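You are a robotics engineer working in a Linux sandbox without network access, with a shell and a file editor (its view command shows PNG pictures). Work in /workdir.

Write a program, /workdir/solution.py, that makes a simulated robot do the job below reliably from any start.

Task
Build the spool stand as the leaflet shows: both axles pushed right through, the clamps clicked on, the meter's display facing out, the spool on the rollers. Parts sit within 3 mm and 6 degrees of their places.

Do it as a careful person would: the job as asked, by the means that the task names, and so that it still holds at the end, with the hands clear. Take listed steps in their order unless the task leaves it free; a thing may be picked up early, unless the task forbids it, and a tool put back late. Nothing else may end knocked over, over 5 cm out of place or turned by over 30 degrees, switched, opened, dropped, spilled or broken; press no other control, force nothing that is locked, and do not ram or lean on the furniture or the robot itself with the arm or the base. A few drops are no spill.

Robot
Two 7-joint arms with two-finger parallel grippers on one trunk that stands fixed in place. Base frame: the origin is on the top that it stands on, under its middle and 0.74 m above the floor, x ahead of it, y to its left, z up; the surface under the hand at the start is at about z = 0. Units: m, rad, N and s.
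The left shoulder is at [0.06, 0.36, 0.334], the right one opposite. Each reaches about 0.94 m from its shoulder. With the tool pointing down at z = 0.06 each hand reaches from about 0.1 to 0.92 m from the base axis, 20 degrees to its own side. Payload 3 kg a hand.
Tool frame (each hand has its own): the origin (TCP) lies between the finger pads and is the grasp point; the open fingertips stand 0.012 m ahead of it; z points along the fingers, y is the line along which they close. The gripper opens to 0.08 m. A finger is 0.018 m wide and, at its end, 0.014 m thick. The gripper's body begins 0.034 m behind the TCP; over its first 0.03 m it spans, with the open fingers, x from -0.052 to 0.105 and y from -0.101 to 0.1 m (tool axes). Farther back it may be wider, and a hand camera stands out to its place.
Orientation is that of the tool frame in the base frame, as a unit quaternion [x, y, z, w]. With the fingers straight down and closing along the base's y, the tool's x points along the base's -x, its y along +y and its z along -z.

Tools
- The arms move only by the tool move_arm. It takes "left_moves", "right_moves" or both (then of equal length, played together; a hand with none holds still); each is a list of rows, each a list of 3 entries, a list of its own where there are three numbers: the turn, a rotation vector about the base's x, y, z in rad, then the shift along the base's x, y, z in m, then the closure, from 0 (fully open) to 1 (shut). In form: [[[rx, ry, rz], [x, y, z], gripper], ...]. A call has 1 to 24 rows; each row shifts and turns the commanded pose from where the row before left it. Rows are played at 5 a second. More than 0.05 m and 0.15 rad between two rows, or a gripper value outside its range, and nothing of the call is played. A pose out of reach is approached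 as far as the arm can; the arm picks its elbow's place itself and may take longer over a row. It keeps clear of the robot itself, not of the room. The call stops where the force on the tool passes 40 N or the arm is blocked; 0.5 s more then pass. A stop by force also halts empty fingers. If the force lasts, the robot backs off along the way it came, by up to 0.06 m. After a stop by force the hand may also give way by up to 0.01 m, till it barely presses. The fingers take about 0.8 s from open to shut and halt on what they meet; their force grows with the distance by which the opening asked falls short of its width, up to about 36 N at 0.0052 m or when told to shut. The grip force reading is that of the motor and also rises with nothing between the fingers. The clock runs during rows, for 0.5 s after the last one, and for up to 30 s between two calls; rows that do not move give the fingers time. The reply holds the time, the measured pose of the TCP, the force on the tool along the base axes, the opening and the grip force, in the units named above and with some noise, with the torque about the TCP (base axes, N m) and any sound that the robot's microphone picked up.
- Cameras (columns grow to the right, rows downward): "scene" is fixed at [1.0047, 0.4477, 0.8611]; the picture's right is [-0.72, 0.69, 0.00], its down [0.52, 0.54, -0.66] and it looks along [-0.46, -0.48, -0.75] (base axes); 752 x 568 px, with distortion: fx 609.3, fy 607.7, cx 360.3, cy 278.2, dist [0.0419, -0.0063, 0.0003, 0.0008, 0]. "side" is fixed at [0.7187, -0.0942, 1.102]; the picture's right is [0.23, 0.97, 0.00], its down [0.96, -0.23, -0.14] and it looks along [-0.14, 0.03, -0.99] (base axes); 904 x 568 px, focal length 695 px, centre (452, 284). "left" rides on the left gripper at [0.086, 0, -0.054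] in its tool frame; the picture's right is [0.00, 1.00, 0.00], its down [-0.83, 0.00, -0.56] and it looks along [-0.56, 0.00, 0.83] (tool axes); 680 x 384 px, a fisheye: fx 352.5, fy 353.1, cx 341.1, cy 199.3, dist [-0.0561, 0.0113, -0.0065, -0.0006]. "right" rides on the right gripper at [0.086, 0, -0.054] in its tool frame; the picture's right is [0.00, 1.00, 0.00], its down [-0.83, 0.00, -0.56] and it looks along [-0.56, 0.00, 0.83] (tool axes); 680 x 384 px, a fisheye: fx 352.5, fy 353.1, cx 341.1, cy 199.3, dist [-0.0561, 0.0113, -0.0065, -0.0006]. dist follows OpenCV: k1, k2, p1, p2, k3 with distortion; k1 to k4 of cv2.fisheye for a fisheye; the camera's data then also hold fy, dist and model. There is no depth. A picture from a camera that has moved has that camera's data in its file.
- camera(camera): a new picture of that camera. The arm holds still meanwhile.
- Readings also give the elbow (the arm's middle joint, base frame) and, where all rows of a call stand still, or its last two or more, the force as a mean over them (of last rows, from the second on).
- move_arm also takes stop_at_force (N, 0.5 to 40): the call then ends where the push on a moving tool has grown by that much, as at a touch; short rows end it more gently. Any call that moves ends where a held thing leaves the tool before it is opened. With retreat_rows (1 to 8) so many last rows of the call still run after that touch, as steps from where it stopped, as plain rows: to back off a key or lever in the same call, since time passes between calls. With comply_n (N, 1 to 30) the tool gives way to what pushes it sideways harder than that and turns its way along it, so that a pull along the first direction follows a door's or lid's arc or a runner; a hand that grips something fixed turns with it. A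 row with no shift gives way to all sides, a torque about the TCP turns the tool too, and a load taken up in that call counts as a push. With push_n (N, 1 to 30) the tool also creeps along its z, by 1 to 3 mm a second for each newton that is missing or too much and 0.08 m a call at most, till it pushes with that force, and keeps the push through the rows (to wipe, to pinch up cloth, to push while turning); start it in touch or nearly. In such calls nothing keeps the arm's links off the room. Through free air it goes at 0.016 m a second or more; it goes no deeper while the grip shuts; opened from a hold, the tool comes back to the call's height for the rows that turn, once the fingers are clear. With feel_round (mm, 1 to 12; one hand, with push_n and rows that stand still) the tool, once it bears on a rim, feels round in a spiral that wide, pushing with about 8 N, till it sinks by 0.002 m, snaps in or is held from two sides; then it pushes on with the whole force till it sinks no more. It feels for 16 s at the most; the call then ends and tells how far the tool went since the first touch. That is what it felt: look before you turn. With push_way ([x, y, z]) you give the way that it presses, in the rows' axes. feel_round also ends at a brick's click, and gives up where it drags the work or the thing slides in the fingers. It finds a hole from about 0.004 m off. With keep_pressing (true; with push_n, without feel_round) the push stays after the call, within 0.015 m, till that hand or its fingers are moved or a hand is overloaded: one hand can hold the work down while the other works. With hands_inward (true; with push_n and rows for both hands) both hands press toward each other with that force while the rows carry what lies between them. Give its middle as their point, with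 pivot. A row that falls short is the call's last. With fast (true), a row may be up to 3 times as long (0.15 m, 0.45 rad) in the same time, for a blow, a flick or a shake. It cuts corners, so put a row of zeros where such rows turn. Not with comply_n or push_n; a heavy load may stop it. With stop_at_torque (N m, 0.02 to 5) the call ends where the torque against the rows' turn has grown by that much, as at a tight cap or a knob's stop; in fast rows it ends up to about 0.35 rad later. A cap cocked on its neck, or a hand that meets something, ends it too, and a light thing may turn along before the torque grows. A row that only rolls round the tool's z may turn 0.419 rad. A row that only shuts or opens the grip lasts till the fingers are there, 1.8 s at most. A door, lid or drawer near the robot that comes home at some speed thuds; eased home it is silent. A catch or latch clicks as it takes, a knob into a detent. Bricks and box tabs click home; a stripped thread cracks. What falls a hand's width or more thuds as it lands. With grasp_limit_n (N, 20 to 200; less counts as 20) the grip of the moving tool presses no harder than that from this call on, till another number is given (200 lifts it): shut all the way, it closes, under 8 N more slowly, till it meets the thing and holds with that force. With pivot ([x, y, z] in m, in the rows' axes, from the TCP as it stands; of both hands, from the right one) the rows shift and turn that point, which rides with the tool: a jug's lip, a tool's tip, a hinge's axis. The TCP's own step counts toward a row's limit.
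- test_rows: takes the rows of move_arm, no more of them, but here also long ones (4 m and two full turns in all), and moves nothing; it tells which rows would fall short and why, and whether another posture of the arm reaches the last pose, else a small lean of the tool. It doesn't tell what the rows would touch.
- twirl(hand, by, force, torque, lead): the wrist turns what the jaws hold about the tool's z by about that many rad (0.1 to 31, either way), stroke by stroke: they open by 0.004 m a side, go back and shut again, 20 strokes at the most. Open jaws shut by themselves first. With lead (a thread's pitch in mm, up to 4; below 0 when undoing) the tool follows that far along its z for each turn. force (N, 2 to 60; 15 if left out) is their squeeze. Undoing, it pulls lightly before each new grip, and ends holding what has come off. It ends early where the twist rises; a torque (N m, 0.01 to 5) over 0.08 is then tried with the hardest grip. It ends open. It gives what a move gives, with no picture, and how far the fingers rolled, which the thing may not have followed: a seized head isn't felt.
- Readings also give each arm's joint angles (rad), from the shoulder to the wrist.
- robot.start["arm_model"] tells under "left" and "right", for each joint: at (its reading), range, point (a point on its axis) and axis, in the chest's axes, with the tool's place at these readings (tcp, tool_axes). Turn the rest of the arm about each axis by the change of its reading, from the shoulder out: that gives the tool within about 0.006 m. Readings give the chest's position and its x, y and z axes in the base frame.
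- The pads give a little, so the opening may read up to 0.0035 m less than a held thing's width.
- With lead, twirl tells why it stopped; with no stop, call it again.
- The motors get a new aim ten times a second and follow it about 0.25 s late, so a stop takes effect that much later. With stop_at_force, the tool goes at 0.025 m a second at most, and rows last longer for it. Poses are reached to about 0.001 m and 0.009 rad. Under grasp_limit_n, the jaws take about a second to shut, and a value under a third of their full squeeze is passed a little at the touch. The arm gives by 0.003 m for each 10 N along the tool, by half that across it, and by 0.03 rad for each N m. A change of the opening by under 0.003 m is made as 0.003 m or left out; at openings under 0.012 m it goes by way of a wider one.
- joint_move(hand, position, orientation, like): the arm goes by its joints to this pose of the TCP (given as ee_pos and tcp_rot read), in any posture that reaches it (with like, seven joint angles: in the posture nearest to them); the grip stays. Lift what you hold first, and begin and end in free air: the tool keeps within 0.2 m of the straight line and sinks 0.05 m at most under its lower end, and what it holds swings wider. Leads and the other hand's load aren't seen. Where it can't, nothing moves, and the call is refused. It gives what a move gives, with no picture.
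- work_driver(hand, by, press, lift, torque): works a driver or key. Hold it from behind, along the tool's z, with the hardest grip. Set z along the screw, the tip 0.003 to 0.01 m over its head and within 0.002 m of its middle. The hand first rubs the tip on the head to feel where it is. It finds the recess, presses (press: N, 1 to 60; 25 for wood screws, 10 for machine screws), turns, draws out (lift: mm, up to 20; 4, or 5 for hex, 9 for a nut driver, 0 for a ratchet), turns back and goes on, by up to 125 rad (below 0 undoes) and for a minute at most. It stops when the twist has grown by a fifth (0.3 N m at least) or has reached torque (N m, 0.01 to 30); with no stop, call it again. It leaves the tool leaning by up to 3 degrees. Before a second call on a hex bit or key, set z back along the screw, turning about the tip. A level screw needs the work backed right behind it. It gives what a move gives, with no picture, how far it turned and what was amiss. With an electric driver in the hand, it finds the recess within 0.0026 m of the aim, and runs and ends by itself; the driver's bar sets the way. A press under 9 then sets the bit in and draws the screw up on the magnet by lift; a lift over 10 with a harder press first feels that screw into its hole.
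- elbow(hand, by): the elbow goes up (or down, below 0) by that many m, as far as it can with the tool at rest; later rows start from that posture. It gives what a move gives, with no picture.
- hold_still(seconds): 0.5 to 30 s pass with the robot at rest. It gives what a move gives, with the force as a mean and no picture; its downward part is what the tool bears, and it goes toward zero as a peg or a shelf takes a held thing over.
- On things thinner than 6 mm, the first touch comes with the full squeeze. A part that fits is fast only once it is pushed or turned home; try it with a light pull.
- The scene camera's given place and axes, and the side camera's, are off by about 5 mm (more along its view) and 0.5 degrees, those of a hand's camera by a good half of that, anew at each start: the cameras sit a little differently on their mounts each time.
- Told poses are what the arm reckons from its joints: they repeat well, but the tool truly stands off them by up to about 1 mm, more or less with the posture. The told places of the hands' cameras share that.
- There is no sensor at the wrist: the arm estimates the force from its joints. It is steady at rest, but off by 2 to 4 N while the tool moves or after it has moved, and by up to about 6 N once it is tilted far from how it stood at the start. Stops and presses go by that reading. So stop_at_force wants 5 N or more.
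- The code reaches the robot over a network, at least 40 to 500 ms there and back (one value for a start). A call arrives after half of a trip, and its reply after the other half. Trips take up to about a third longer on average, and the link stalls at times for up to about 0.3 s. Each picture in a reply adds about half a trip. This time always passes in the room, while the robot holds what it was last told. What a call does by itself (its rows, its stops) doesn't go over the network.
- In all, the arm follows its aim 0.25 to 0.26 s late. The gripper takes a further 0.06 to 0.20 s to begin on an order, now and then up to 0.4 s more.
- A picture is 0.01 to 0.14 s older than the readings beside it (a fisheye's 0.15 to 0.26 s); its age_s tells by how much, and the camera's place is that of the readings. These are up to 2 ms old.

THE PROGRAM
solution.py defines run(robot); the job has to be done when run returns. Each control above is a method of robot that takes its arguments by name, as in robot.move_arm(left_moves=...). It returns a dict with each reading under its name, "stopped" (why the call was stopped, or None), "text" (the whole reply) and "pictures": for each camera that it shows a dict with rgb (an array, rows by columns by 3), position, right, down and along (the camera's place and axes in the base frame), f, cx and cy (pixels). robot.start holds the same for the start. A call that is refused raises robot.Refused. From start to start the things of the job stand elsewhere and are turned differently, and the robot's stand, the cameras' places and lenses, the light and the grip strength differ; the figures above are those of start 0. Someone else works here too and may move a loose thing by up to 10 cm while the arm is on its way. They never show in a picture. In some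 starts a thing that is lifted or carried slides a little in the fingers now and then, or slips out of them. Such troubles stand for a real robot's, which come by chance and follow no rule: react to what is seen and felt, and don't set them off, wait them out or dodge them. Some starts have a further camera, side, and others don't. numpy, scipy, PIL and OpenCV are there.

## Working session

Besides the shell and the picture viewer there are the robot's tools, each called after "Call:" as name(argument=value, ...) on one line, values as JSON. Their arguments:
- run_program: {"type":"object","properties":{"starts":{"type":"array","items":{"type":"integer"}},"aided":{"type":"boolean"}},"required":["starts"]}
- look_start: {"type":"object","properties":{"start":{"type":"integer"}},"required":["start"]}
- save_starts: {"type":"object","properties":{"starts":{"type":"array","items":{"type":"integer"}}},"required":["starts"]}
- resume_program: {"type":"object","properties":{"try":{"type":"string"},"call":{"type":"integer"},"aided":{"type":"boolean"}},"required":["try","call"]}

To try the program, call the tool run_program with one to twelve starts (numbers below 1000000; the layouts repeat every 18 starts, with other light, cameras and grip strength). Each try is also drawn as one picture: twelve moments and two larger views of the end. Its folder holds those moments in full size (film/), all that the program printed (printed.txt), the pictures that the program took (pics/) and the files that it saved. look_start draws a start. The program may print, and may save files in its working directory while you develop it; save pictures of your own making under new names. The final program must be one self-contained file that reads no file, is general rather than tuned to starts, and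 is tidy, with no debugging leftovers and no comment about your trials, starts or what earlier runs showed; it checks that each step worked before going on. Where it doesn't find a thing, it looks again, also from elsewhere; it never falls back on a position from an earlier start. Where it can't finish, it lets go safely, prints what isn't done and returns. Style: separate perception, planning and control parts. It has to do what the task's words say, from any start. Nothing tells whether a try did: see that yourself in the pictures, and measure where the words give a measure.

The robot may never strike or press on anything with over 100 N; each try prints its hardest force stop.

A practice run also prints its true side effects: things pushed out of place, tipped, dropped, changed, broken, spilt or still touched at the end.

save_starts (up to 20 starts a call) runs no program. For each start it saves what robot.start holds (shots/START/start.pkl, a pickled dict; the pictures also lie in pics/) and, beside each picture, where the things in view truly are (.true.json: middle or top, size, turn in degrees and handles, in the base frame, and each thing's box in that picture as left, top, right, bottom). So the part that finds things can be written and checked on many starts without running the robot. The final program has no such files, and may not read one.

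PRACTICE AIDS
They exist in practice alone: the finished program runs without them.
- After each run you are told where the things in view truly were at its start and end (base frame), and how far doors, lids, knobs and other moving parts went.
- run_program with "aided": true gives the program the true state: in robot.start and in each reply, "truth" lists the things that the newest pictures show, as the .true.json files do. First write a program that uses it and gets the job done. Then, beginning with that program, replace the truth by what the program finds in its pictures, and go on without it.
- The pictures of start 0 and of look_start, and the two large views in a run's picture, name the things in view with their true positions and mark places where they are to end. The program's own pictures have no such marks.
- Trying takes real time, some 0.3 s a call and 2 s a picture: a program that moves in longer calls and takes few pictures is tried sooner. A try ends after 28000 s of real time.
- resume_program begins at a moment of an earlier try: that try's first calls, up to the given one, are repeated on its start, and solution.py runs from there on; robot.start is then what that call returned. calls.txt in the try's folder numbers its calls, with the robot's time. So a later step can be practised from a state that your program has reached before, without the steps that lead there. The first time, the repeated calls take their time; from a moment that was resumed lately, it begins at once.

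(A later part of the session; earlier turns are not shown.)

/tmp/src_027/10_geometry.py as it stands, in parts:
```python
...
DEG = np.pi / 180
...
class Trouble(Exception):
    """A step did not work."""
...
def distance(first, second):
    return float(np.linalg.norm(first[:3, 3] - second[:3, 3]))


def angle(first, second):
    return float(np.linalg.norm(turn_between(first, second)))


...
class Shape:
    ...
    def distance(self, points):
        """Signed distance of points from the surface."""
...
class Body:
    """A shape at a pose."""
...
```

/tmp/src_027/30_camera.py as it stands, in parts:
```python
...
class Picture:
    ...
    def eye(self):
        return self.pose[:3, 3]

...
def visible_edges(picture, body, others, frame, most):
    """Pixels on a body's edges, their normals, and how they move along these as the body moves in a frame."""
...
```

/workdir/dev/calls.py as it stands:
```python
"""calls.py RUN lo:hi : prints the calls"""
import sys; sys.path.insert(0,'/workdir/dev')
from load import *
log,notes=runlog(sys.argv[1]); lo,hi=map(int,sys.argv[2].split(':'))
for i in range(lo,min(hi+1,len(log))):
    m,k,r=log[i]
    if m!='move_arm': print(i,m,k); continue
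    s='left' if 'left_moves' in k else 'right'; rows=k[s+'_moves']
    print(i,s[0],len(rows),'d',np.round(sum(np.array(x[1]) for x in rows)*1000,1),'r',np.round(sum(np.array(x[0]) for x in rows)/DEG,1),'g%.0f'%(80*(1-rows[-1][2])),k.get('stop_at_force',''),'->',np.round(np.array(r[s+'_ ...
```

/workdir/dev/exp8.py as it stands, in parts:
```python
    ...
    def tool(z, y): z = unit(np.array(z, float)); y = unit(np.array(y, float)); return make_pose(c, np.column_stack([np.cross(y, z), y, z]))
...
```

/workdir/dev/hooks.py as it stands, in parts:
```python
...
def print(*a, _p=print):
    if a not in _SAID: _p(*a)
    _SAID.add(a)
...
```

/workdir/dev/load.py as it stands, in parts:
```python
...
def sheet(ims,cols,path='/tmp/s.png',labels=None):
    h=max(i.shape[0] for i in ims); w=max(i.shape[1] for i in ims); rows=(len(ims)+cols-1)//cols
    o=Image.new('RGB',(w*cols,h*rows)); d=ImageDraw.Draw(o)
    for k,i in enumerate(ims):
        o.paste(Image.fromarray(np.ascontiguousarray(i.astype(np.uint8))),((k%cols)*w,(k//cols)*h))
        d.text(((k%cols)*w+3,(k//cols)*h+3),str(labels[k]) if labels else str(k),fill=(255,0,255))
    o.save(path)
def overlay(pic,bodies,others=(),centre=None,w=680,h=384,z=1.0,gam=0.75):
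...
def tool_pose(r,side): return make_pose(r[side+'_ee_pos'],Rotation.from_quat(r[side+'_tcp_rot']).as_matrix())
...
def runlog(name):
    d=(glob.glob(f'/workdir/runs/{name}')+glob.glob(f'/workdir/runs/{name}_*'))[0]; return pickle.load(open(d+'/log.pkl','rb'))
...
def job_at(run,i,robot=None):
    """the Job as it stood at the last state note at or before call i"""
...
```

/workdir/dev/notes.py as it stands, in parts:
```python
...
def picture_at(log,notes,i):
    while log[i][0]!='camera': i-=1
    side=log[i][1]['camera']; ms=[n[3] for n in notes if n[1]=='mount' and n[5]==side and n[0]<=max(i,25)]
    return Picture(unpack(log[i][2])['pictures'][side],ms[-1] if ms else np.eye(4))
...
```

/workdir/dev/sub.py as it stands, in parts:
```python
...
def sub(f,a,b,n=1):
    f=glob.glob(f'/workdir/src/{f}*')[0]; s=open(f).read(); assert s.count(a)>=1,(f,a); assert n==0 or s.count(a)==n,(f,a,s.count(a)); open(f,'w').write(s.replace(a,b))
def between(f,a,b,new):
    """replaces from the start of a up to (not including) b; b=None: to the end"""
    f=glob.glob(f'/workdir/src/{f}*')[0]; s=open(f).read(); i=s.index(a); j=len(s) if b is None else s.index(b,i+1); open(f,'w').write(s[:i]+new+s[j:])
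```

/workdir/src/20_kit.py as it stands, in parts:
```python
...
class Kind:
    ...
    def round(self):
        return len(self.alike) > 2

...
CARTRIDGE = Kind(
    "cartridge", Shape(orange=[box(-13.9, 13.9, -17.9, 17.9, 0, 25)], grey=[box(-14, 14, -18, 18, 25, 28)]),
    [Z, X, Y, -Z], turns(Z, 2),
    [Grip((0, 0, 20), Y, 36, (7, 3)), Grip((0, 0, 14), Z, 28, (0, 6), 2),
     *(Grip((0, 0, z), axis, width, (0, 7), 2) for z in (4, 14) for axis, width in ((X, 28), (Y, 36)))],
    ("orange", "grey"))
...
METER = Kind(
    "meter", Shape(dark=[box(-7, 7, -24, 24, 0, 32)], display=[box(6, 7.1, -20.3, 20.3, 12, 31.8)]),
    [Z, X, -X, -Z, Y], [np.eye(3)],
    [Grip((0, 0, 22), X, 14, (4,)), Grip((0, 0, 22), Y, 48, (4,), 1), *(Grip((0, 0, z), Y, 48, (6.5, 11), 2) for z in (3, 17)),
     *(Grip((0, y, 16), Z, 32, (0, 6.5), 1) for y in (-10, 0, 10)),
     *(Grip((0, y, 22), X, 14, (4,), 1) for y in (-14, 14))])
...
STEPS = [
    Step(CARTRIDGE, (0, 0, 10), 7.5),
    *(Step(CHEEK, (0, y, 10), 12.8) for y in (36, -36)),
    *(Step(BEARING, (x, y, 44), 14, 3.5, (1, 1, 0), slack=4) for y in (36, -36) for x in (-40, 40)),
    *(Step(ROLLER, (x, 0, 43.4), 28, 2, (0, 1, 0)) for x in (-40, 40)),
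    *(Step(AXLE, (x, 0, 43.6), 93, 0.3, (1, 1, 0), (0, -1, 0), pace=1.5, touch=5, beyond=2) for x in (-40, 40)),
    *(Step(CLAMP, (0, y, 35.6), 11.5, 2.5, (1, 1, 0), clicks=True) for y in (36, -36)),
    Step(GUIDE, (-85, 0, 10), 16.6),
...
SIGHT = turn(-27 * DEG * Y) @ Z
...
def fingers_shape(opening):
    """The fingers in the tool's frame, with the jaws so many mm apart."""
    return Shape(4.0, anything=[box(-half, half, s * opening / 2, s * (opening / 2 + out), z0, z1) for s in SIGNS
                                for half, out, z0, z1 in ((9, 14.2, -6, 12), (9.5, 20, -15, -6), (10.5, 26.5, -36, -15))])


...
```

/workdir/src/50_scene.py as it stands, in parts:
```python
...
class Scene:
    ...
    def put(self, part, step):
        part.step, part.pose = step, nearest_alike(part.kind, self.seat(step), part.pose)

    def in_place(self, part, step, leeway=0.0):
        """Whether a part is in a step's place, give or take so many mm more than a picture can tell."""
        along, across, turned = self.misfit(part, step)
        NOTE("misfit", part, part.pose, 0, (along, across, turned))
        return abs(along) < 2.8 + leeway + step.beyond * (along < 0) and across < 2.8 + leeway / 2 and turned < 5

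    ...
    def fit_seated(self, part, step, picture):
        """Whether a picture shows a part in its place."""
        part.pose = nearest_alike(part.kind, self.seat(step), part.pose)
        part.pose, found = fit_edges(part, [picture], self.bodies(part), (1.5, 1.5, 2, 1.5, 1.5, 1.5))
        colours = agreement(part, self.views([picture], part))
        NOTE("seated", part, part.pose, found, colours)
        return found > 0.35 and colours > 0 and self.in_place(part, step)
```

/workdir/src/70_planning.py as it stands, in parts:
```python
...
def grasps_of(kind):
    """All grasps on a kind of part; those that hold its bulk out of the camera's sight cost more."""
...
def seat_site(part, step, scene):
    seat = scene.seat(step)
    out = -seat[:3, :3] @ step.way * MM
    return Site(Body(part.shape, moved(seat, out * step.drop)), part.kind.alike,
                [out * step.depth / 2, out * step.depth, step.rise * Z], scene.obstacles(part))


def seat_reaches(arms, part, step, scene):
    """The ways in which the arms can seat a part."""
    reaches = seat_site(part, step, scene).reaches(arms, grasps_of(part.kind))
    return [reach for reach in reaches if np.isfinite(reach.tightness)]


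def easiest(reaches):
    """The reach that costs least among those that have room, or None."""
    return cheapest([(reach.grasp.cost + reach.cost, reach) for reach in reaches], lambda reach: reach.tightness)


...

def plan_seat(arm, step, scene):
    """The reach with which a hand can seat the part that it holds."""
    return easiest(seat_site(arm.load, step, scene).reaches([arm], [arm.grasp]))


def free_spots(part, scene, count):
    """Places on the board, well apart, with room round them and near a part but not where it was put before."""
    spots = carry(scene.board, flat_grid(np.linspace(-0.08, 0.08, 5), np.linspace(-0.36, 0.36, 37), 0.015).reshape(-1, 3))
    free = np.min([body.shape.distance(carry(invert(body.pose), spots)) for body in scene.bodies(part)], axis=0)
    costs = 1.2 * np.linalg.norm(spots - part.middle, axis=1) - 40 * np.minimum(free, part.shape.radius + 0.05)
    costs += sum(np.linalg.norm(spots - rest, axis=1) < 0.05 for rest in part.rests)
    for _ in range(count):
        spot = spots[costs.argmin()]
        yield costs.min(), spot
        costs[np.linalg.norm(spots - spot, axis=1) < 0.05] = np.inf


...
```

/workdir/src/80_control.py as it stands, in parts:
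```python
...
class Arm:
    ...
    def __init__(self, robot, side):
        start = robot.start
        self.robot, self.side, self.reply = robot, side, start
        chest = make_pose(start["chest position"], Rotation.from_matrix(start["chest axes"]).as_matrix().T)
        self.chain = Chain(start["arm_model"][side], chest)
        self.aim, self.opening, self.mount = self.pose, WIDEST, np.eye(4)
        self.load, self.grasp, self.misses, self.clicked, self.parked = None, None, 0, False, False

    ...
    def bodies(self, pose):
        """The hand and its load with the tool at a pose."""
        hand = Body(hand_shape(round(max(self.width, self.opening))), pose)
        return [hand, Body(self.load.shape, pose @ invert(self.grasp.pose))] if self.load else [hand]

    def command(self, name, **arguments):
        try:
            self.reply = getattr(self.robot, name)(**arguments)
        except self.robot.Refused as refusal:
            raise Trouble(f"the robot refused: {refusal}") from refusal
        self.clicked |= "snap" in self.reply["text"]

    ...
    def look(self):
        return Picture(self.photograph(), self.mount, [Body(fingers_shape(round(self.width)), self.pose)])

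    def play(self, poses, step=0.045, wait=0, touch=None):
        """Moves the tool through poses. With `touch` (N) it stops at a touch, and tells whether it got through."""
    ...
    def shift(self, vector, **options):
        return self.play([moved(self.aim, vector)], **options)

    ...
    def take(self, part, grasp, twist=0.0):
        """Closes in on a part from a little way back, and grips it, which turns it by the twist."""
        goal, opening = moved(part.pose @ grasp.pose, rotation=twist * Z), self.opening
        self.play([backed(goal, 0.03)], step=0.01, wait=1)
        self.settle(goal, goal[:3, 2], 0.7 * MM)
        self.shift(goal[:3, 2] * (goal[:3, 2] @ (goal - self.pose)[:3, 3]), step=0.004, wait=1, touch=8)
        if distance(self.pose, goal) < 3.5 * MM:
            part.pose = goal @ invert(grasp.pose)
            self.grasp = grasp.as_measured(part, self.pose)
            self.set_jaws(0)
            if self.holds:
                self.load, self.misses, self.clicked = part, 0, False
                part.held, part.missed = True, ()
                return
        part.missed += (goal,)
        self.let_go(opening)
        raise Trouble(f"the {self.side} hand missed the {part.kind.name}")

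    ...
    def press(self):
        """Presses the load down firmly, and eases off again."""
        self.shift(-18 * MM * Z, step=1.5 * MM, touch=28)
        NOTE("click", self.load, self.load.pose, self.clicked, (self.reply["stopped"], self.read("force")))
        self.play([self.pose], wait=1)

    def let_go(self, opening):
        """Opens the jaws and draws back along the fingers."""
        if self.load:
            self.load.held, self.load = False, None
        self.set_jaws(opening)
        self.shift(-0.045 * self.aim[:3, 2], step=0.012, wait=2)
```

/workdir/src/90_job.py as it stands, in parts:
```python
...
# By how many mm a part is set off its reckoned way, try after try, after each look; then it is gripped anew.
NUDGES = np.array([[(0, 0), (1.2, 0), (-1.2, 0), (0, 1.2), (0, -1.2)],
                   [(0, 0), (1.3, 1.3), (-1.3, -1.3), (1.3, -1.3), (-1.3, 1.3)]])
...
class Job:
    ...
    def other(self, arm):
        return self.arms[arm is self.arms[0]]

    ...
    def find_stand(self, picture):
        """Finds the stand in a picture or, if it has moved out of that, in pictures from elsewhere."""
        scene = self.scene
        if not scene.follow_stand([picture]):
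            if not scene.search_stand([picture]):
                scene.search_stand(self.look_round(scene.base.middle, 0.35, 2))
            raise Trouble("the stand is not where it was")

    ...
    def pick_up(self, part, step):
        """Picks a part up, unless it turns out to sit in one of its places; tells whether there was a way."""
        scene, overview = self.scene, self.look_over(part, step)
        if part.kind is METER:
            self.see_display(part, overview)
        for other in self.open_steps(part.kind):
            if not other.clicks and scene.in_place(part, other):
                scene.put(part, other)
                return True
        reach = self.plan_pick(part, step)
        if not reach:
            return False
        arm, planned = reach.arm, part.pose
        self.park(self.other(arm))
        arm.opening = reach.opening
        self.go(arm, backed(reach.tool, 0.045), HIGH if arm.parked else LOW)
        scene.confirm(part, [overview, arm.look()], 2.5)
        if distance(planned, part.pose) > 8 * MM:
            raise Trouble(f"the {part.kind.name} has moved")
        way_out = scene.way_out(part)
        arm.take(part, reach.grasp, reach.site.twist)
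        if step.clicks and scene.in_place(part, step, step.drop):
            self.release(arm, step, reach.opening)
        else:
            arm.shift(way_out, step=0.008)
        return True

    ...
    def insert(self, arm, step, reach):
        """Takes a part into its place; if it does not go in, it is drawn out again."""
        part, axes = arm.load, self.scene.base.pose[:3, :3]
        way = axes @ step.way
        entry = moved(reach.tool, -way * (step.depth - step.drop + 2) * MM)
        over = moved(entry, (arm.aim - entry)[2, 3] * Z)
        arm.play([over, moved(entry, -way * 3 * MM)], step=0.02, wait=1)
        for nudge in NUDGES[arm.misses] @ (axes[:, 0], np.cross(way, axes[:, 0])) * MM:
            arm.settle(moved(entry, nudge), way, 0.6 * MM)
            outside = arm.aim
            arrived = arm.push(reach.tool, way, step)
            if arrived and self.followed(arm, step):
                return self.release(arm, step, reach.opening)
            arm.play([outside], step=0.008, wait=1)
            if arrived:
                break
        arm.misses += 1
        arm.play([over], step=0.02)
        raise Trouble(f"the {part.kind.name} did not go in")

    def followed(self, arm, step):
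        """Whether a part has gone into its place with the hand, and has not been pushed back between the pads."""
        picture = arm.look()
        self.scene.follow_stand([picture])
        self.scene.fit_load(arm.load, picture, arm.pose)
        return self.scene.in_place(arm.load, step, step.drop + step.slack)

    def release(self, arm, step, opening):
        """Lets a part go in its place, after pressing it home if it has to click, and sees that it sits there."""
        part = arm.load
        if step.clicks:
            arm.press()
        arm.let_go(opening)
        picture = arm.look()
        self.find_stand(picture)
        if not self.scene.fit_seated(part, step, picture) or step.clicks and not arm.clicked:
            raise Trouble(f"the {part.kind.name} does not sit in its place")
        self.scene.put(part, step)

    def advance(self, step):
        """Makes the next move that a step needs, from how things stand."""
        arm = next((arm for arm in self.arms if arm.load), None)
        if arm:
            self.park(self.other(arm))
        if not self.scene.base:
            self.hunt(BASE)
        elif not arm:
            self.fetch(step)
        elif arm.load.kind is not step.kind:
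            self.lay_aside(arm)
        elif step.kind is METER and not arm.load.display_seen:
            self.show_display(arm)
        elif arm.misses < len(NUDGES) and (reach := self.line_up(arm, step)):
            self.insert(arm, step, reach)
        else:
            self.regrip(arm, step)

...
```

```bash
cd /workdir; export OMP_NUM_THREADS=1; python dev/story.py 029_start46 14 | cut -c1-110; python dev/notes.py 029_start46 470:520 load | cut -c1-100;  python dev/story.py 029_start40 0 | cut -c1-110; python dev/notes.py 029_start40 25:45 load; cat > /tmp/h.py <<'E'
import sys; sys.path.insert(0,'/workdir/dev')
from load import *
import os,collections
C=collections.Counter()
for run in sorted(glob.glob('runs/02[679]_*')):
    log,notes=runlog(os.path.basename(run))
    for i,(m,k,r) in enumerate(log):
        if 'heard' in r.get('text',''):
            st=[n for n in notes if n[1]=='state' and n[0]>=i]
            C[(r['text'].split('heard')[1].split('\n')[0][:40], STEPS[st[0][4]].kind.name if st else None)]+=1
for k,v in sorted(C.items(),key=str): print(v,k)
E
python /tmp/h.py
```

```text
   433 confirm meter 1.00 0.83 T[564 455   7] y175 t90 e[ 0.1 -1.1 -0. ]
   436 confirm meter 0.54 -0.61 T[632 489   7] y175 t90 e[-67.3 -35.1  -0.8]
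   436 trouble the meter is not where it was
   449 found meter 0.65  T[632 489   7] y175 t90 e[ 1.  -1.5 -1.5]
   451 confirm meter 1.00 0.74 T[632 489   7] y175 t90 e[-0.5 -1.7 -0. ]
   453 confirm meter 0.84 0.90 T[632 489   7] y175 t90 e[ 0.7 -1.1 -0.1]
   458 grip l Z32 spot(0, -10, 16) pose[ -7. -10.  16.  69.  69.  69.]
   460 held meter 0.00  T[502 132 209] y-180 t135 e[-0.4 -2.6  1. ]
   468 held meter 0.00  T[504 133 208] y134 t91 e[-0.3 -2.6  1. ]
   471 hand meter 0.84  T[504 132 208] y171 t90 e[-1.1  0.3 -0.2]
   479 grip r Y48 spot(0, 0, 22) pose[  2.   0.  24. 174.  -0. -46.]
   482 stand 0.58
   482 held meter 0.00  T[583 -12  56] y90 t4 e[ 1.2 -0.7 -0.5]
   485 push 4.8 [-3.5  1.8  1. ]
   490 push 7.4 [-2.1  0.5  1.9]
   497 push 4.0 [-4.2 -0.1  2. ]
   500 push 7.1 [-1.3  0.6  1.9]
   503 push 7.2 [-0.7  1.6  2.4]
   505 trouble the meter did not go in
   507 held meter 0.00  T[584 -10  54] y90 t4 e[ 1.2 -0.7  0.3]
   514 push 7.0 [-1.6 -0.9  3.2]
   518 push 7.2 [-2.2  1.7  3. ]
   521 push 6.1 [-0.9  0.4  2.7]
   524 push 7.1 [-0.9  1.4  3.1]
   527 push 4.3 [-2.6  1.5  2.6]
   529 trouble the meter did not go in
   539 confirm meter 0.95 0.85 T[443 189  24] y61 t0 e[ 1.4  0.  -0.1]
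   541 confirm meter 0.82 0.95 T[443 189  24] y61 t0 e[ 1.3  0.2 -2.1]
   546 grip l Y48 spot(0, 0, 22) pose[   1.    0.   26.   -0. -165.   -0.]
   548 held meter 1.00  T[585  -8  58] y90 t1 e[ 0.6 -0.6 -1.6]
   551 push 0.5 [ 0.8 -0.6  0.9]
   552 held meter 0.00  T[582 -10  37] y90 t4 e[ 0.9 -0.4 -0.8]
   552 misfit [1.1 0.5 0.4]
   555 seated meter 0.78  T[584 -10  34] y90 t0 e[-1.1 -0.5 -0.2]
   555 misfit [-1.   0.2  0.7]
482 load meter  0.71 0.98 err [ 1.2 -0.7 -0.5]
482 load meter  0.71 0.98 err [ 1.2 -0.7 -0.5]
482 load meter  0.71 0.98 err [ 1.3 -0.7 -0.5]
482 load meter  0.71 0.98 err [ 1.3 -0.7 -0.5]
482 load meter  0.79 0.99 err [-1.  -0.7 -0.8]
507 load meter  0.75 0.98 err [ 1.2 -0.7  0.3]
507 load meter  0.75 0.98 err [ 1.2 -0.7  0.3]
507 load meter  0.75 0.98 err [ 1.2 -0.7  0.3]
507 load meter  0.75 0.98 err [ 1.2 -0.7  0.3]
507 load meter  0.41 0.71 err [  1.9  -0.6 -11.5]
   28 grip r Y36 spot(0, 0, 20) pose[  0.   0.  26. 180.   0.   0.]
   34 push 0.1 [-2.2 -0.7 -0.2]
   35 held cartridge 4.00  T[500 -10  33] y90 t1 e[13.9  0.4  8.4]
   35 held cartridge 0.00  T[500 -10  33] y90 t1 e[13.9  0.4  8.4]
   37 trouble the cartridge did not go in
   39 held cartridge 1.00  T[501 -10  51] y90 t1 e[ 0.3 -0.1 -0.3]
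   44 push 2.3 [-5.2  0.2  6.6]
   48 push 5.3 [-2.1 -0.3  1. ]
   52 push -0.2 [-0.5 -2.8  0.7]
   53 held cartridge 3.00  T[499 -10  33] y90 t2 e[-0.9  0.7 -0.8]
   53 misfit [-0.2  3.5  3.4]
   56 seated cartridge 0.94  T[500 -10  32] y90 t0 e[0.7 0.9 0.1]
   56 misfit [-0.2  0.6  0.7]
30 load cartridge  0.72 0.69 err [0.8 0.6 0.6]
30 load cartridge  0.81 0.68 err [0.7 0.6 0.4]
30 load cartridge  0.74 0.69 err [0.7 0.6 0.6]
30 load cartridge  0.82 0.67 err [ 0.3  0.6 -0.7]
30 load cartridge  0.82 0.67 err [ 0.3  0.6 -0.7]
35 load cartridge  0.73 0.40 err [ 0.2  0.3 -0.4]
35 load cartridge  0.73 0.40 err [ 0.2  0.3 -0.4]
35 load cartridge  0.73 0.40 err [ 0.4  0.3 -0.5]
35 load cartridge  0.76 0.42 err [-1.1  0.2 -0.9]
35 load cartridge  1.00 0.52 err [13.9  0.4  8.4]
35 load cartridge  1.00 0.51 err [13.9  0.4  8.4]
35 load cartridge  1.00 0.53 err [13.9  0.4  8.4]
35 load cartridge  1.00 0.51 err [14.2  0.4  8.2]
35 load cartridge  1.00 0.53 err [14.   0.4  8.3]
35 load cartridge  1.00 0.53 err [14.4  0.4  8. ]
39 load cartridge  0.75 0.66 err [ 0.6 -0.1  0.2]
39 load cartridge  0.83 0.66 err [ 0.3 -0.1 -0.3]
39 load cartridge  0.77 0.66 err [ 0.6 -0.1  0.1]
39 load cartridge  0.82 0.65 err [ 0.2 -0.1 -1. ]
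39 load cartridge  0.82 0.65 err [ 0.2 -0.1 -1. ]
27 (': snap', 'clamp')
```

```bash
cd /workdir; cat > /tmp/n.py <<'E'
import sys; sys.path.insert(0,'/workdir/dev')
from load import *
from notes import picture_at
run='029_start40'; log,notes=runlog(run)
job,step=job_at(run,37); s=job.scene
pic=picture_at(log,notes,35); j=34; side=log[35][1]['camera']
pic.screens=[Body(fingers_shape(36),tool_pose(log[34][2],side))]
for n in notes:
    if n[0]==35 and n[1]=='load':
        b=Body(CARTRIDGE.shape,n[3]); print(len(visible_edges(pic,b,[o for o in s.bodies() if getattr(o,'kind',None) is not CARTRIDGE],np.eye(4),700)[0]),n[4])
E
OMP_NUM_THREADS=1 python /tmp/n.py; cat src/10_geometry.py | sed -n 1,258p
```

```text
37 0.7297297297297297
37 0.7297297297297297
37 0.7297297297297297
54 0.7592592592592593
45 1.0
45 1.0
45 1.0
45 1.0
45 1.0
46 1.0
"""Builds the spool stand from the kit on the bench, in the order of its leaflet.

Parts: geometry, the kit's description, perception, planning, control and the job itself.
Poses are 4 x 4 matrices and lengths are in metres, but shapes are written in millimetres.
"""
import contextlib
import itertools
from dataclasses import dataclass
from functools import cached_property, lru_cache

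import cv2
import numpy as np
from scipy.ndimage import gaussian_filter1d
from scipy.spatial.transform import Rotation

MM = 1e-3
DEG = np.pi / 180
X, Y, Z = np.eye(3)
SIGNS = (-1, 1)


class Trouble(Exception):
    """A step did not work."""


# ---------------------------------------------------------------------------------------------
# Geometry
# ---------------------------------------------------------------------------------------------

def highest(scored):
    """The thing with the highest score among (score, thing) pairs."""
    return max(scored, key=lambda pair: pair[0])[1]


def unit(vector):
    return vector / (np.linalg.norm(vector) + 1e-12)


def turn(vector):
    """The rotation matrix of a rotation vector."""
    return Rotation.from_rotvec(vector).as_matrix()


def turn_between(start, end):
    """The rotation vector, in outer axes, that takes the axes of one pose to those of another."""
    return Rotation.from_matrix(end[:3, :3] @ start[:3, :3].T).as_rotvec()


def swing(start, end):
    """The shortest rotation vector that takes one unit vector to another."""
    axis = np.cross(start, end)
    size = np.arctan2(np.linalg.norm(axis), start @ end)
    return unit(axis if size < 3.14 else np.cross(start, np.roll(start, 1))) * size


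def make_pose(position=(0, 0, 0), rotation=None):
    pose = np.eye(4)
    pose[:3, 3] = position
    if rotation is not None:
        pose[:3, :3] = rotation
    return pose


def invert(pose):
    return make_pose(-pose[:3, :3].T @ pose[:3, 3], pose[:3, :3].T)


def carry(pose, points):
    """Points given in a pose's frame, in the outer frame."""
    return np.asarray(points) @ pose[:3, :3].T + pose[:3, 3]


def moved(pose, shift=(0, 0, 0), rotation=(0, 0, 0), about=None):
    """A pose turned about a point (its origin by default) and shifted, all in outer axes."""
    about = pose[:3, 3] if about is None else about
    matrix = turn(rotation)
    return make_pose(about + matrix @ (pose[:3, 3] - about) + shift, matrix @ pose[:3, :3])


def distance(first, second):
    return float(np.linalg.norm(first[:3, 3] - second[:3, 3]))


def angle(first, second):
    return float(np.linalg.norm(turn_between(first, second)))


def box(x0, x1, y0, y1, z0, z1):
    """A solid, as (axis, centre, half size); a box has no axis."""
    low, high = np.array([x0, y0, z0]) * MM, np.array([x1, y1, z1]) * MM
    return -1, (low + high) / 2, np.abs(high - low) / 2


def cylinder(axis, radius, start, end, centre=(0, 0, 0)):
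    centre, half = np.array(centre, float), np.full(3, float(radius))
    centre[axis], half[axis] = (start + end) / 2, abs(end - start) / 2
    return axis, centre * MM, half * MM


def tray(x, y, half_x, half_y, wall, z0, z1):
    """Four walls round an opening."""
    return ([box(x - half_x - wall, x + half_x + wall, y + s * half_y, y + s * (half_y + wall), z0, z1)
             for s in SIGNS]
            + [box(x + s * half_x, x + s * (half_x + wall), y - half_y, y + half_y, z0, z1) for s in SIGNS])


class Shape:
    """A union of boxes and cylinders, given by colour, whose edges are sampled every `step` mm.

    A `bore` is the radius (mm) of a hole along its y axis, which counts for distances alone.
    """

    def __init__(self, step=2.0, bore=-np.inf, **by_colour):
        solids = [solid for group in by_colour.values() for solid in group]
        self.by_colour = by_colour
        self.colours = [colour for colour, group in by_colour.items() for _ in group]
        self.axes, self.centres, self.halves = (np.array(column) for column in zip(*solids))
        self.step, self.bore = step * MM, bore * MM
        self.cylinders = [(j, axis, [k for k in range(3) if k != axis])
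                          for j, axis in enumerate(self.axes) if axis >= 0]
        self.corners = [self._corners(*solid) for solid in solids]
        self.wires = [self._wire(*solid) for solid in solids]
        self.low, self.high = (self.centres - self.halves).min(0), (self.centres + self.halves).max(0)
        self.middle, self.radius = (self.low + self.high) / 2, np.linalg.norm(self.high - self.low) / 2

    @staticmethod
    def _corners(axis, centre, half):
        if axis < 0:
            return centre + half * np.array(list(itertools.product(SIGNS, repeat=3)))
        ring = [(end, np.cos(t), np.sin(t)) for end in SIGNS for t in np.arange(24) * np.pi / 12]
        return centre + half * np.roll(ring, axis, axis=1)

    def _wire(self, axis, centre, half):
        """Points all along one solid's edges, and round its side if it is a cylinder."""
        spans = [np.linspace(-1, 1, int(2 * h / self.step) + 2) for h in half]
        if axis < 0:
            unit = [np.roll([(t, a, b) for t in spans[k] for a in SIGNS for b in SIGNS], k, axis=1) for k in range(3)]
            return centre + half * np.vstack(unit)
        ring = [(along, np.cos(t), np.sin(t)) for along in spans[axis] for t in np.arange(24) * np.pi / 12]
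        return centre + half * np.roll(ring, axis, axis=1)

    def _along(self, half):
        count = max(1, int((2 * half - 1.5 * MM) / self.step))
        return ((np.arange(count) + 0.5) / count * 2 - 1) * max(0, 1 - 0.75 * MM / half)

    @cached_property
    def creases(self):
        """Points and tangents of the edges of the union."""
        rows = []
        for axis, centre, half in zip(self.axes, self.centres, self.halves):
            if axis >= 0:
                count = int(9 * half[axis - 1] / self.step)
                for end, t in itertools.product(SIGNS, np.arange(count) * 2 * np.pi / count):
                    rows.append((centre + half * np.roll((end, np.cos(t), np.sin(t)), axis),
                                 np.roll((0, -np.sin(t), np.cos(t)), axis), np.roll(X, axis)))
                continue
            for k in np.flatnonzero(half > 1.4 * MM):
                for t, a, b in itertools.product(self._along(half[k]), SIGNS, SIGNS):
                    rows.append((centre + half * np.roll((t, a, b), k), np.roll(X, k), np.roll(Y, k)))
        points, tangents, sides = np.array(rows).transpose(1, 0, 2)
        filled = sum(self.distance(points + 0.05 * MM * (a * sides + b * np.cross(tangents, sides))) < 0
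                     for a in SIGNS for b in SIGNS)
        return points[filled % 2 == 1], tangents[filled % 2 == 1]

    def edges(self, eye):
        """Points and tangents of the creases and of the cylinders' limbs that are in sight of a point."""
        points, tangents = ([part] for part in self.creases)
        for j, axis, _ in self.cylinders:
            _, u, v = np.roll(eye - self.centres[j], -axis)
            spread = np.arccos(min(1.0, self.halves[j, axis - 1] / np.hypot(u, v)))
            limbs = [(along, np.cos(t), np.sin(t)) for along in self._along(self.halves[j, axis])
                     for t in np.arctan2(v, u) + spread * np.array(SIGNS)]
            points.append(self.centres[j] + self.halves[j] * np.roll(limbs, axis, axis=1))
            tangents.append(np.tile(np.roll(X, axis), (len(limbs), 1)))
        points, tangents = np.vstack(points), np.vstack(tangents)
        seen = self.entries(eye, points, -0.15 * MM).min(0) >= 1
        return points[seen], tangents[seen]

    def distance(self, points):
        """Signed distance of points from the surface."""
        offsets = points.T[:, None] - self.centres.T[..., None]
        excess = np.abs(offsets) - self.halves.T[..., None]
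        for j, _, (u, v) in self.cylinders:
            excess[u, j], excess[v, j] = np.hypot(offsets[u, j], offsets[v, j]) - self.halves[j, u], -1
        solid = (np.sqrt((np.maximum(excess, 0) ** 2).sum(0)) + np.minimum(excess.max(0), 0)).min(0)
        return np.maximum(solid, self.bore - np.hypot(points[:, 0], points[:, 2]))

    def entries(self, eye, points, margin):
        """At what share of the way from the eye to each point each solid, grown by a margin, is entered."""
        halves = np.maximum(self.halves + margin, 1e-5).T[..., None]
        origin = (eye - self.centres).T[..., None] / halves
        ray = np.ascontiguousarray((points - eye).T + 1e-12)[:, None] / halves
        middle, half = -origin / ray, np.abs(1 / ray)
        enter, leave = (middle - half).max(0), (middle + half).min(0)
        for j, _, across in self.cylinders:
            start, way = origin[across, j, 0], ray[across, j]
            a, b = (way ** 2).sum(0), start @ way
            root = np.sqrt(np.maximum(b * b - a * (start @ start - 1), 0))
            enter[j], leave[j] = np.maximum(enter[j], (-b - root) / a), np.minimum(leave[j], (-b + root) / a)
        return np.where((enter < leave) & (leave > 0), enter, np.inf)


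@dataclass(eq=False)
class Body:
    """A shape at a pose."""
    shape: Shape
    pose: np.ndarray

    @property
    def middle(self):
        return carry(self.pose, self.shape.middle)

    @property
    def corners(self):
        return carry(self.pose, np.vstack(self.shape.corners))

    @property
    def wire(self):
        return carry(self.pose, np.vstack(self.shape.wires))

    def entries(self, eye, points, margin=0.0):
        inverse = invert(self.pose)
        return self.shape.entries(carry(inverse, eye), carry(inverse, points), margin)

    def hides(self, eye, points):
        """Which of some points the body hides from an eye."""
        towards, rays = self.middle - eye, points - eye
        shares = np.clip(rays @ towards / (rays ** 2).sum(1), 0, 1)
        hidden = np.linalg.norm(shares[:, None] * rays - towards, axis=1) < self.shape.radius
        if hidden.any():
            hidden[hidden] = self.entries(eye, points[hidden], 0.5 * MM).min(0) < 1
        return hidden

    def overlaps(self, other):
        """Whether the middle of one of the body's solids lies inside another body."""
        return other.gap_to_points(carry(self.pose, self.shape.centres), MM) < 0

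    def gap_to_points(self, points, limit):
        """The least distance to any of the points, or the limit if that is less."""
        points = carry(invert(self.pose), points)
        near = points[((points > self.shape.low - limit) & (points < self.shape.high + limit)).all(1)]
        return min(limit, self.shape.distance(near).min()) if len(near) else limit

    def gap(self, others, limit):
        """The least distance to any of the other bodies, or the limit if that is less."""
        wire = self.wire
        for other in others:
            if np.linalg.norm(other.middle - self.middle) < other.shape.radius + self.shape.radius + limit:
                limit = other.gap_to_points(wire, limit)
                limit = self.gap_to_points(other.wire, limit)
        return limit


def clearance(bodies, obstacles, limit):
    """How far some bodies keep from the bench's top and from the obstacles, up to a limit."""
    for body in bodies:
        limit = body.gap(obstacles, min(limit, body.corners[:, 2].min()))
    return limit
```

```bash
cd /workdir; cp -r src /tmp/src_029; cat > /tmp/e.py <<'E'
import sys; sys.path.insert(0,'/workdir/dev')
from sub import *
sub('90','[[(0, 0), (1.2, 0), (-1.2, 0), (0, 1.2), (0, -1.2)],','[[(0, 0), (0, 1.2), (0, -1.2), (1.2, 0), (-1.2, 0)],')
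sub('20','(0, y, 35.6), 11.5, 2.5, (1, 1, 0), clicks=True) for y in (36, -36)','(0, y, 35.6), 11.5, 2.5, (1, 1, 0), clicks=True) for y in (36.8, -36.8)')
between('70','def seat_reaches(','def easiest(','''def seat_reaches(arms, part, step, scene):
    """The ways in which the arms can seat a part; those that give the camera a flat view of the stand cost more."""
    reaches = seat_site(part, step, scene).reaches(arms, grasps_of(part.kind))
    for reach in reaches:
        reach.cost += 6 * max(0.0, np.cos(32 * DEG) + reach.tool[2, :3] @ SIGHT)
    return [reach for reach in reaches if np.isfinite(reach.tightness)]


''')
between('70','def plan_seat(','def free_spots(','''def plan_seat(arm, step, scene):
    """The reach with which a hand can seat the part that it holds; once over the place, it keeps to its choice."""
    reaches = seat_site(arm.load, step, scene).reaches([arm], [arm.grasp])
    for reach in reaches:
        reach.cost -= 3 * (distance(reach.tool, arm.pose) < 0.06 and angle(reach.tool, arm.pose) < 5 * DEG)
    return easiest(reaches)


''')
sub('80','self.load, self.grasp, self.misses, self.clicked, self.parked = None, None, 0, False, False','self.load, self.grasp, self.misses, self.snaps, self.parked = None, None, 0, 0, False')
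sub('80','self.clicked |= "snap" in self.reply["text"]','self.snaps += "snap" in self.reply["text"]')
sub('80','self.load, self.misses, self.clicked = part, 0, False','self.load, self.misses = part, 0')
sub('80','self.load.pose, self.clicked,','self.load.pose, self.snaps,')
sub('90','if not other.clicks and scene.in_place(part, other):','if scene.in_place(part, other) and self.is_fast(other):')
sub('90','''        if step.clicks and scene.in_place(part, step, step.drop):
            self.release(arm, step, reach.opening)
        else:
            arm.shift(way_out, step=0.008)
''','''        arm.shift(way_out, step=0.008)
''')
between('90','            if arrived and self.followed(arm, step):','            arm.play([outside]','''            if arrived and self.followed(arm, step):
                if step.clicks:
                    arm.press()
                if self.is_fast(step):
                    return self.release(arm, step, reach.opening)
''')
between('90','    def release(','    def advance(','''    def is_fast(self, step):
        """Whether a step's click has been heard, if it needs one."""
        return not step.clicks or sum(arm.snaps for arm in self.arms) > sum(part.step.clicks for part in self.scene.seated)

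    def release(self, arm, step, opening):
        """Lets a part go in its place, and sees that it sits there."""
        part = arm.load
        arm.let_go(opening)
        picture = arm.look()
        self.find_stand(picture)
        if not self.scene.fit_seated(part, step, picture):
            raise Trouble(f"the {part.kind.name} does not sit in its place")
        self.scene.put(part, step)

''')
E
python /tmp/e.py; cat dev/sub.py; cat > /tmp/b.py <<'E'
import sys; sys.path.insert(0,'/workdir/dev')
from load import *
import os
for run in sorted(glob.glob('runs/02[0-9]_*')):
    try: log,notes=runlog(os.path.basename(run))
    except Exception as e: continue
    P=[(n[0],n[3]) for n in notes if n[1]=='stand' and n[4]>0.5]
    jumps=[(b[0],round(distance(a[1],b[1])*1000)) for a,b in zip(P,P[1:]) if distance(a[1],b[1])>0.004]
    tr=[(n[0],n[5]) for n in notes if n[1]=='trouble' and ('not where' in n[5] or 'has moved' in n[5])]
    print(os.path.basename(run),jumps,[(i,t.replace('the ','').replace(' is not where it was','')) for i,t in tr][:6])
E
OMP_NUM_THREADS=1 python /tmp/b.py
```

```text
import glob
def sub(f,a,b,n=1):
    f=glob.glob(f'/workdir/src/{f}*')[0]; s=open(f).read(); assert s.count(a)>=1,(f,a); assert n==0 or s.count(a)==n,(f,a,s.count(a)); open(f,'w').write(s.replace(a,b))
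def between(f,a,b,new):
    """replaces from the start of a up to (not including) b; b=None: to the end"""
    f=glob.glob(f'/workdir/src/{f}*')[0]; s=open(f).read(); i=s.index(a); j=len(s) if b is None else s.index(b,i+1); open(f,'w').write(s[:i]+new+s[j:])
020_start0 [] []
020_start4 [] []
021_start0 [] [(36, 'cartridge'), (69, 'cartridge'), (121, 'cartridge'), (153, 'cartridge'), (205, 'cartridge')]
021_start4 [] []
022_start0 [] [(318, 'axle')]
022_start3 [] []
023_start0 [] []
023_start3 [] [(234, 'axle')]
024_start0 [] []
024_start3 [] []
025_start1 [] []
025_start10 [] []
026_start20 [] []
026_start23 [] []
026_start24 [] []
026_start27 [] []
026_start29 [] []
026_start34 [] [(369, 'meter')]
027_start36 [] []
027_start43 [(973, 25)] [(287, 'bearing'), (772, 'stand'), (784, 'stand'), (795, 'stand'), (807, 'stand'), (957, 'stand')]
027_start48 [] [(177, 'bearing'), (194, 'bearing'), (293, 'bearing'), (310, 'bearing'), (352, 'bearing'), (436, 'bearing')]
028_start37 [] [(274, 'bearing')]
028_start38 [] []
028_start39 [] []
029_start40 [] []
029_start41 [(380, 5)] []
029_start42 [] []
029_start44 [] []
029_start45 [] []
029_start46 [] [(436, 'meter')]
```

```bash
cd /workdir; export OMP_NUM_THREADS=1; python dev/notes.py 029_start41 340:400 stand trouble push; python dev/story.py 029_start41 14 15 | cut -c1-120
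```

```text
342 stand base [498.8 -60.7   7.9  -0.2   0.   -0.2] 0.70 0 
354 stand base [499.3 -58.3   8.6   0.1   0.1  -0.2] 0.75 0 
356 stand base [496.7 -58.4   8.9   0.1   0.1  -0.1] 0.76 0 
363 push meter  1.36 (None [2.7 2.1 1.2] [ 0.5 -0.1 -1.4  0.3  0.3  0.1]) 
364 stand base [496.7 -58.5   8.9   0.1   0.2  -0. ] 0.80 0 
367 stand base [496.7 -58.2   8.4   0.2   0.1  -0.1] 0.76 0 
380 stand base [501.6 -60.1   8.   -0.   -0.    0.3] 0.78 0 
385 push spool  0.82 (None [-0.8  0.9 -4. ] [ 0.1  0.5 -0.8 -0.1 -0.   0.1]) 
386 stand base [500.9 -59.9   8.1  -0.   -0.1   0.2] 0.82 0 
389 stand base [501.9 -60.7   7.8  -0.   -0.   -0.2] 0.89 0 
   344 confirm meter 0.79 0.27 T[618 302  24] y173 t0 e[-1.9 -2.7 -0. ]
   346 confirm meter 0.76 0.82 T[618 302  24] y173 t0 e[-1.4 -1.2  0.2]
   351 grip l Y48 spot(0, 0, 22) pose[  0.   0.  26. 179.  -0. -23.]
   354 held meter 1.00  T[584 -64  56] y90 t0 e[-1.3  1.  -0.2]
   356 held meter 0.00  T[584 -62  56] y90 t7 e[-0.7  0.6  0.3]
   363 push 1.4 [2.7 2.1 1.2]
   364 held meter 0.00  T[581 -60  36] y90 t7 e[-0.3  1.5  0.5]
   364 misfit [1.6 1.  0.4]
   367 seated meter 0.91  T[583 -60  34] y90 t0 e[-0.9  1.6 -0.4]
   367 misfit [-0.7  1.7  2.2]
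   370 confirm spool 0.88 0.92 T[410 270  80] y-179 t90 e[-2.1 -2.   0. ]
   372 confirm spool 0.85 0.90 T[410 270  80] y-179 t90 e[ 1.   0.1 -0.2]
   377 grip l Y44 spot(0, 0, 0) pose[-13.   0.  48. 178.   0.  23.]
   380 held spool 0.00  T[497 -61 147] y0 t90 e[ 1.2 -0.3  0. ]
   385 push 0.8 [-0.8  0.9 -4. ]
   386 held spool 0.00  T[501 -59 124] y2 t90 e[ 0.6 -0.2  0.3]
   386 misfit [1.2 1.  0.1]
   389 seated spool 0.89  T[500 -59 122] y0 t90 e[ 1.  -0.   0.1]
   389 misfit [-0.7  1.9  0.7]
```

```bash
cd /workdir; export OMP_NUM_THREADS=1; python dev/calls.py 029_start41 351:364; python dev/notes.py 029_start41 350:367 load held; python dev/notes.py 029_start41 -p 354,356,364,367
```

```text
351 l 3 d [ 0.  0. 20.] r [0. 0. 0.] g0  -> [616.5 300.7  54.2] F [0.2, 0.0, -2.2] w47.3  
352 l 18 d [ -34.9 -364.8   11.3] r [  0.7  -0.7 -83.5] g0  -> [582.1 -63.7  65.8] F [-1.9, 0.8, -0.9] w47.3  
353 elbow {'hand': 'left', 'by': 0.3}
354 camera {'camera': 'left'}
355 l 6 d [-1.6  1.4  0.3] r [-0.1 -6.9  0.1] g0  -> [580.9 -62.3  65.7] F [0.2, 1.0, -1.2] w47.3  
356 camera {'camera': 'left'}
357 l 3 d [-3.1 -0.  -7.6] r [0.  0.1 0.2] g0  -> [577.2 -62.   57.9] F [1.1, 1.3, -0.5] w47.3  
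358 l 2 d [0.2 2.  0. ] r [-0.2 -0.   0. ] g0  -> [577.6 -60.3  58.4] F [-0.3, 0.8, -1.8] w47.3  
359 l 2 d [-0.1  0.7  0. ] r [0. 0. 0.] g0  -> [577.6 -60.3  58.3] F [-0.1, 0.7, -1.6] w47.3  
360 l 2 d [-0.1  0.7  0. ] r [0. 0. 0.] g0  -> [577.7 -59.   58.1] F [-0.7, 0.3, -1.8] w47.3  
361 l 2 d [-0.2 -0.4 -0. ] r [0. 0. 0.] g0  -> [577.7 -59.   58. ] F [-0.7, 0.3, -1.8] w47.3  
362 l 2 d [-0.2 -0.4 -0. ] r [0. 0. 0.] g0  -> [576.9 -59.5  58. ] F [-0.6, 0.7, -1.5] w47.3  
363 l 8 d [ -0.    0.  -13.3] r [0. 0. 0.] g0 8.0 -> [578.2 -59.4  46.1] F [2.7, 2.1, 1.2] w47.3  
364 camera {'camera': 'left'}
354 load meter  0.78 1.03 err [-0.4  1.  -0.3]
354 load meter  0.90 0.94 err [-1.3  1.  -0.2]
354 load meter  0.79 1.03 err [-0.2  1.  -0.1]
354 load meter  0.88 0.98 err [-0.3  1.   0.6]
354 load meter  0.87 0.98 err [-0.3  1.   0.6]
354 held meter  1 [581.8 -63.5  39.7   0.4   0.1  -0.3] err [-1.3  1.  -0.2]
356 load meter  0.91 0.98 err [-0.7  0.6  0.3]
356 load meter  0.91 0.98 err [-0.7  0.6  0.3]
356 load meter  0.91 0.98 err [-0.7  0.6  0.3]
356 load meter  0.91 0.98 err [-0.7  0.6  0.3]
356 load meter  0.91 0.98 err [-0.7  0.6  0.3]
356 held meter  0 [582.7 -61.4  40.    0.4  -0.1  -0.2] err [-0.7  0.6  0.3]
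364 load meter  0.94 0.96 err [-0.3  1.5  0.5]
364 load meter  0.94 0.97 err [-0.3  1.5  0.6]
364 load meter  0.94 0.96 err [-0.2  1.5  0.6]
364 load meter  0.94 0.97 err [-0.3  1.5  0.6]
364 load meter  0.94 0.97 err [-0.2  1.5  0.6]
364 held meter  0 [580.7 -58.4  20.7   0.3  -0.3  -0.2] err [-0.3  1.5  0.5]
```

View /tmp/s.png

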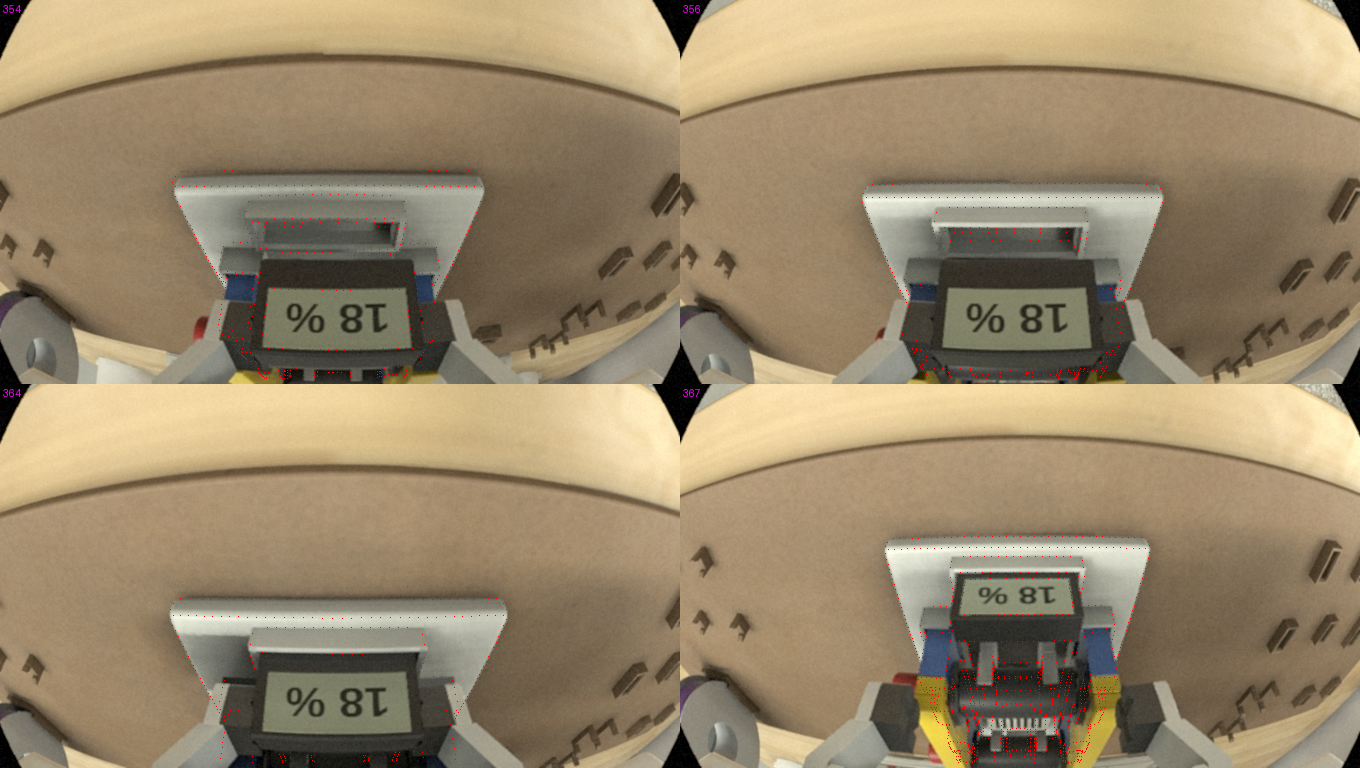

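```bash
cd /workdir; cat > /tmp/v.py <<'E'
import sys; sys.path.insert(0,'/workdir/dev')
from load import *
from notes import picture_at
ims=[]
for run,i,k in (('029_start41',354,0),('029_start41',354,1),('029_start46',482,0),('029_start46',482,4)):
    log,notes=runlog(run); pic=picture_at(log,notes,i)
    ns=[n for n in notes if n[0]==i and n[1]=='load']
    b=Body(METER.shape,ns[k][3])
    ims.append(overlay(pic,[b],z=3.2,w=700,h=480,centre=(340,310),gam=0.5))
sheet(ims,2)
E
OMP_NUM_THREADS=1 python /tmp/v.py
```

```text
(no output)
```

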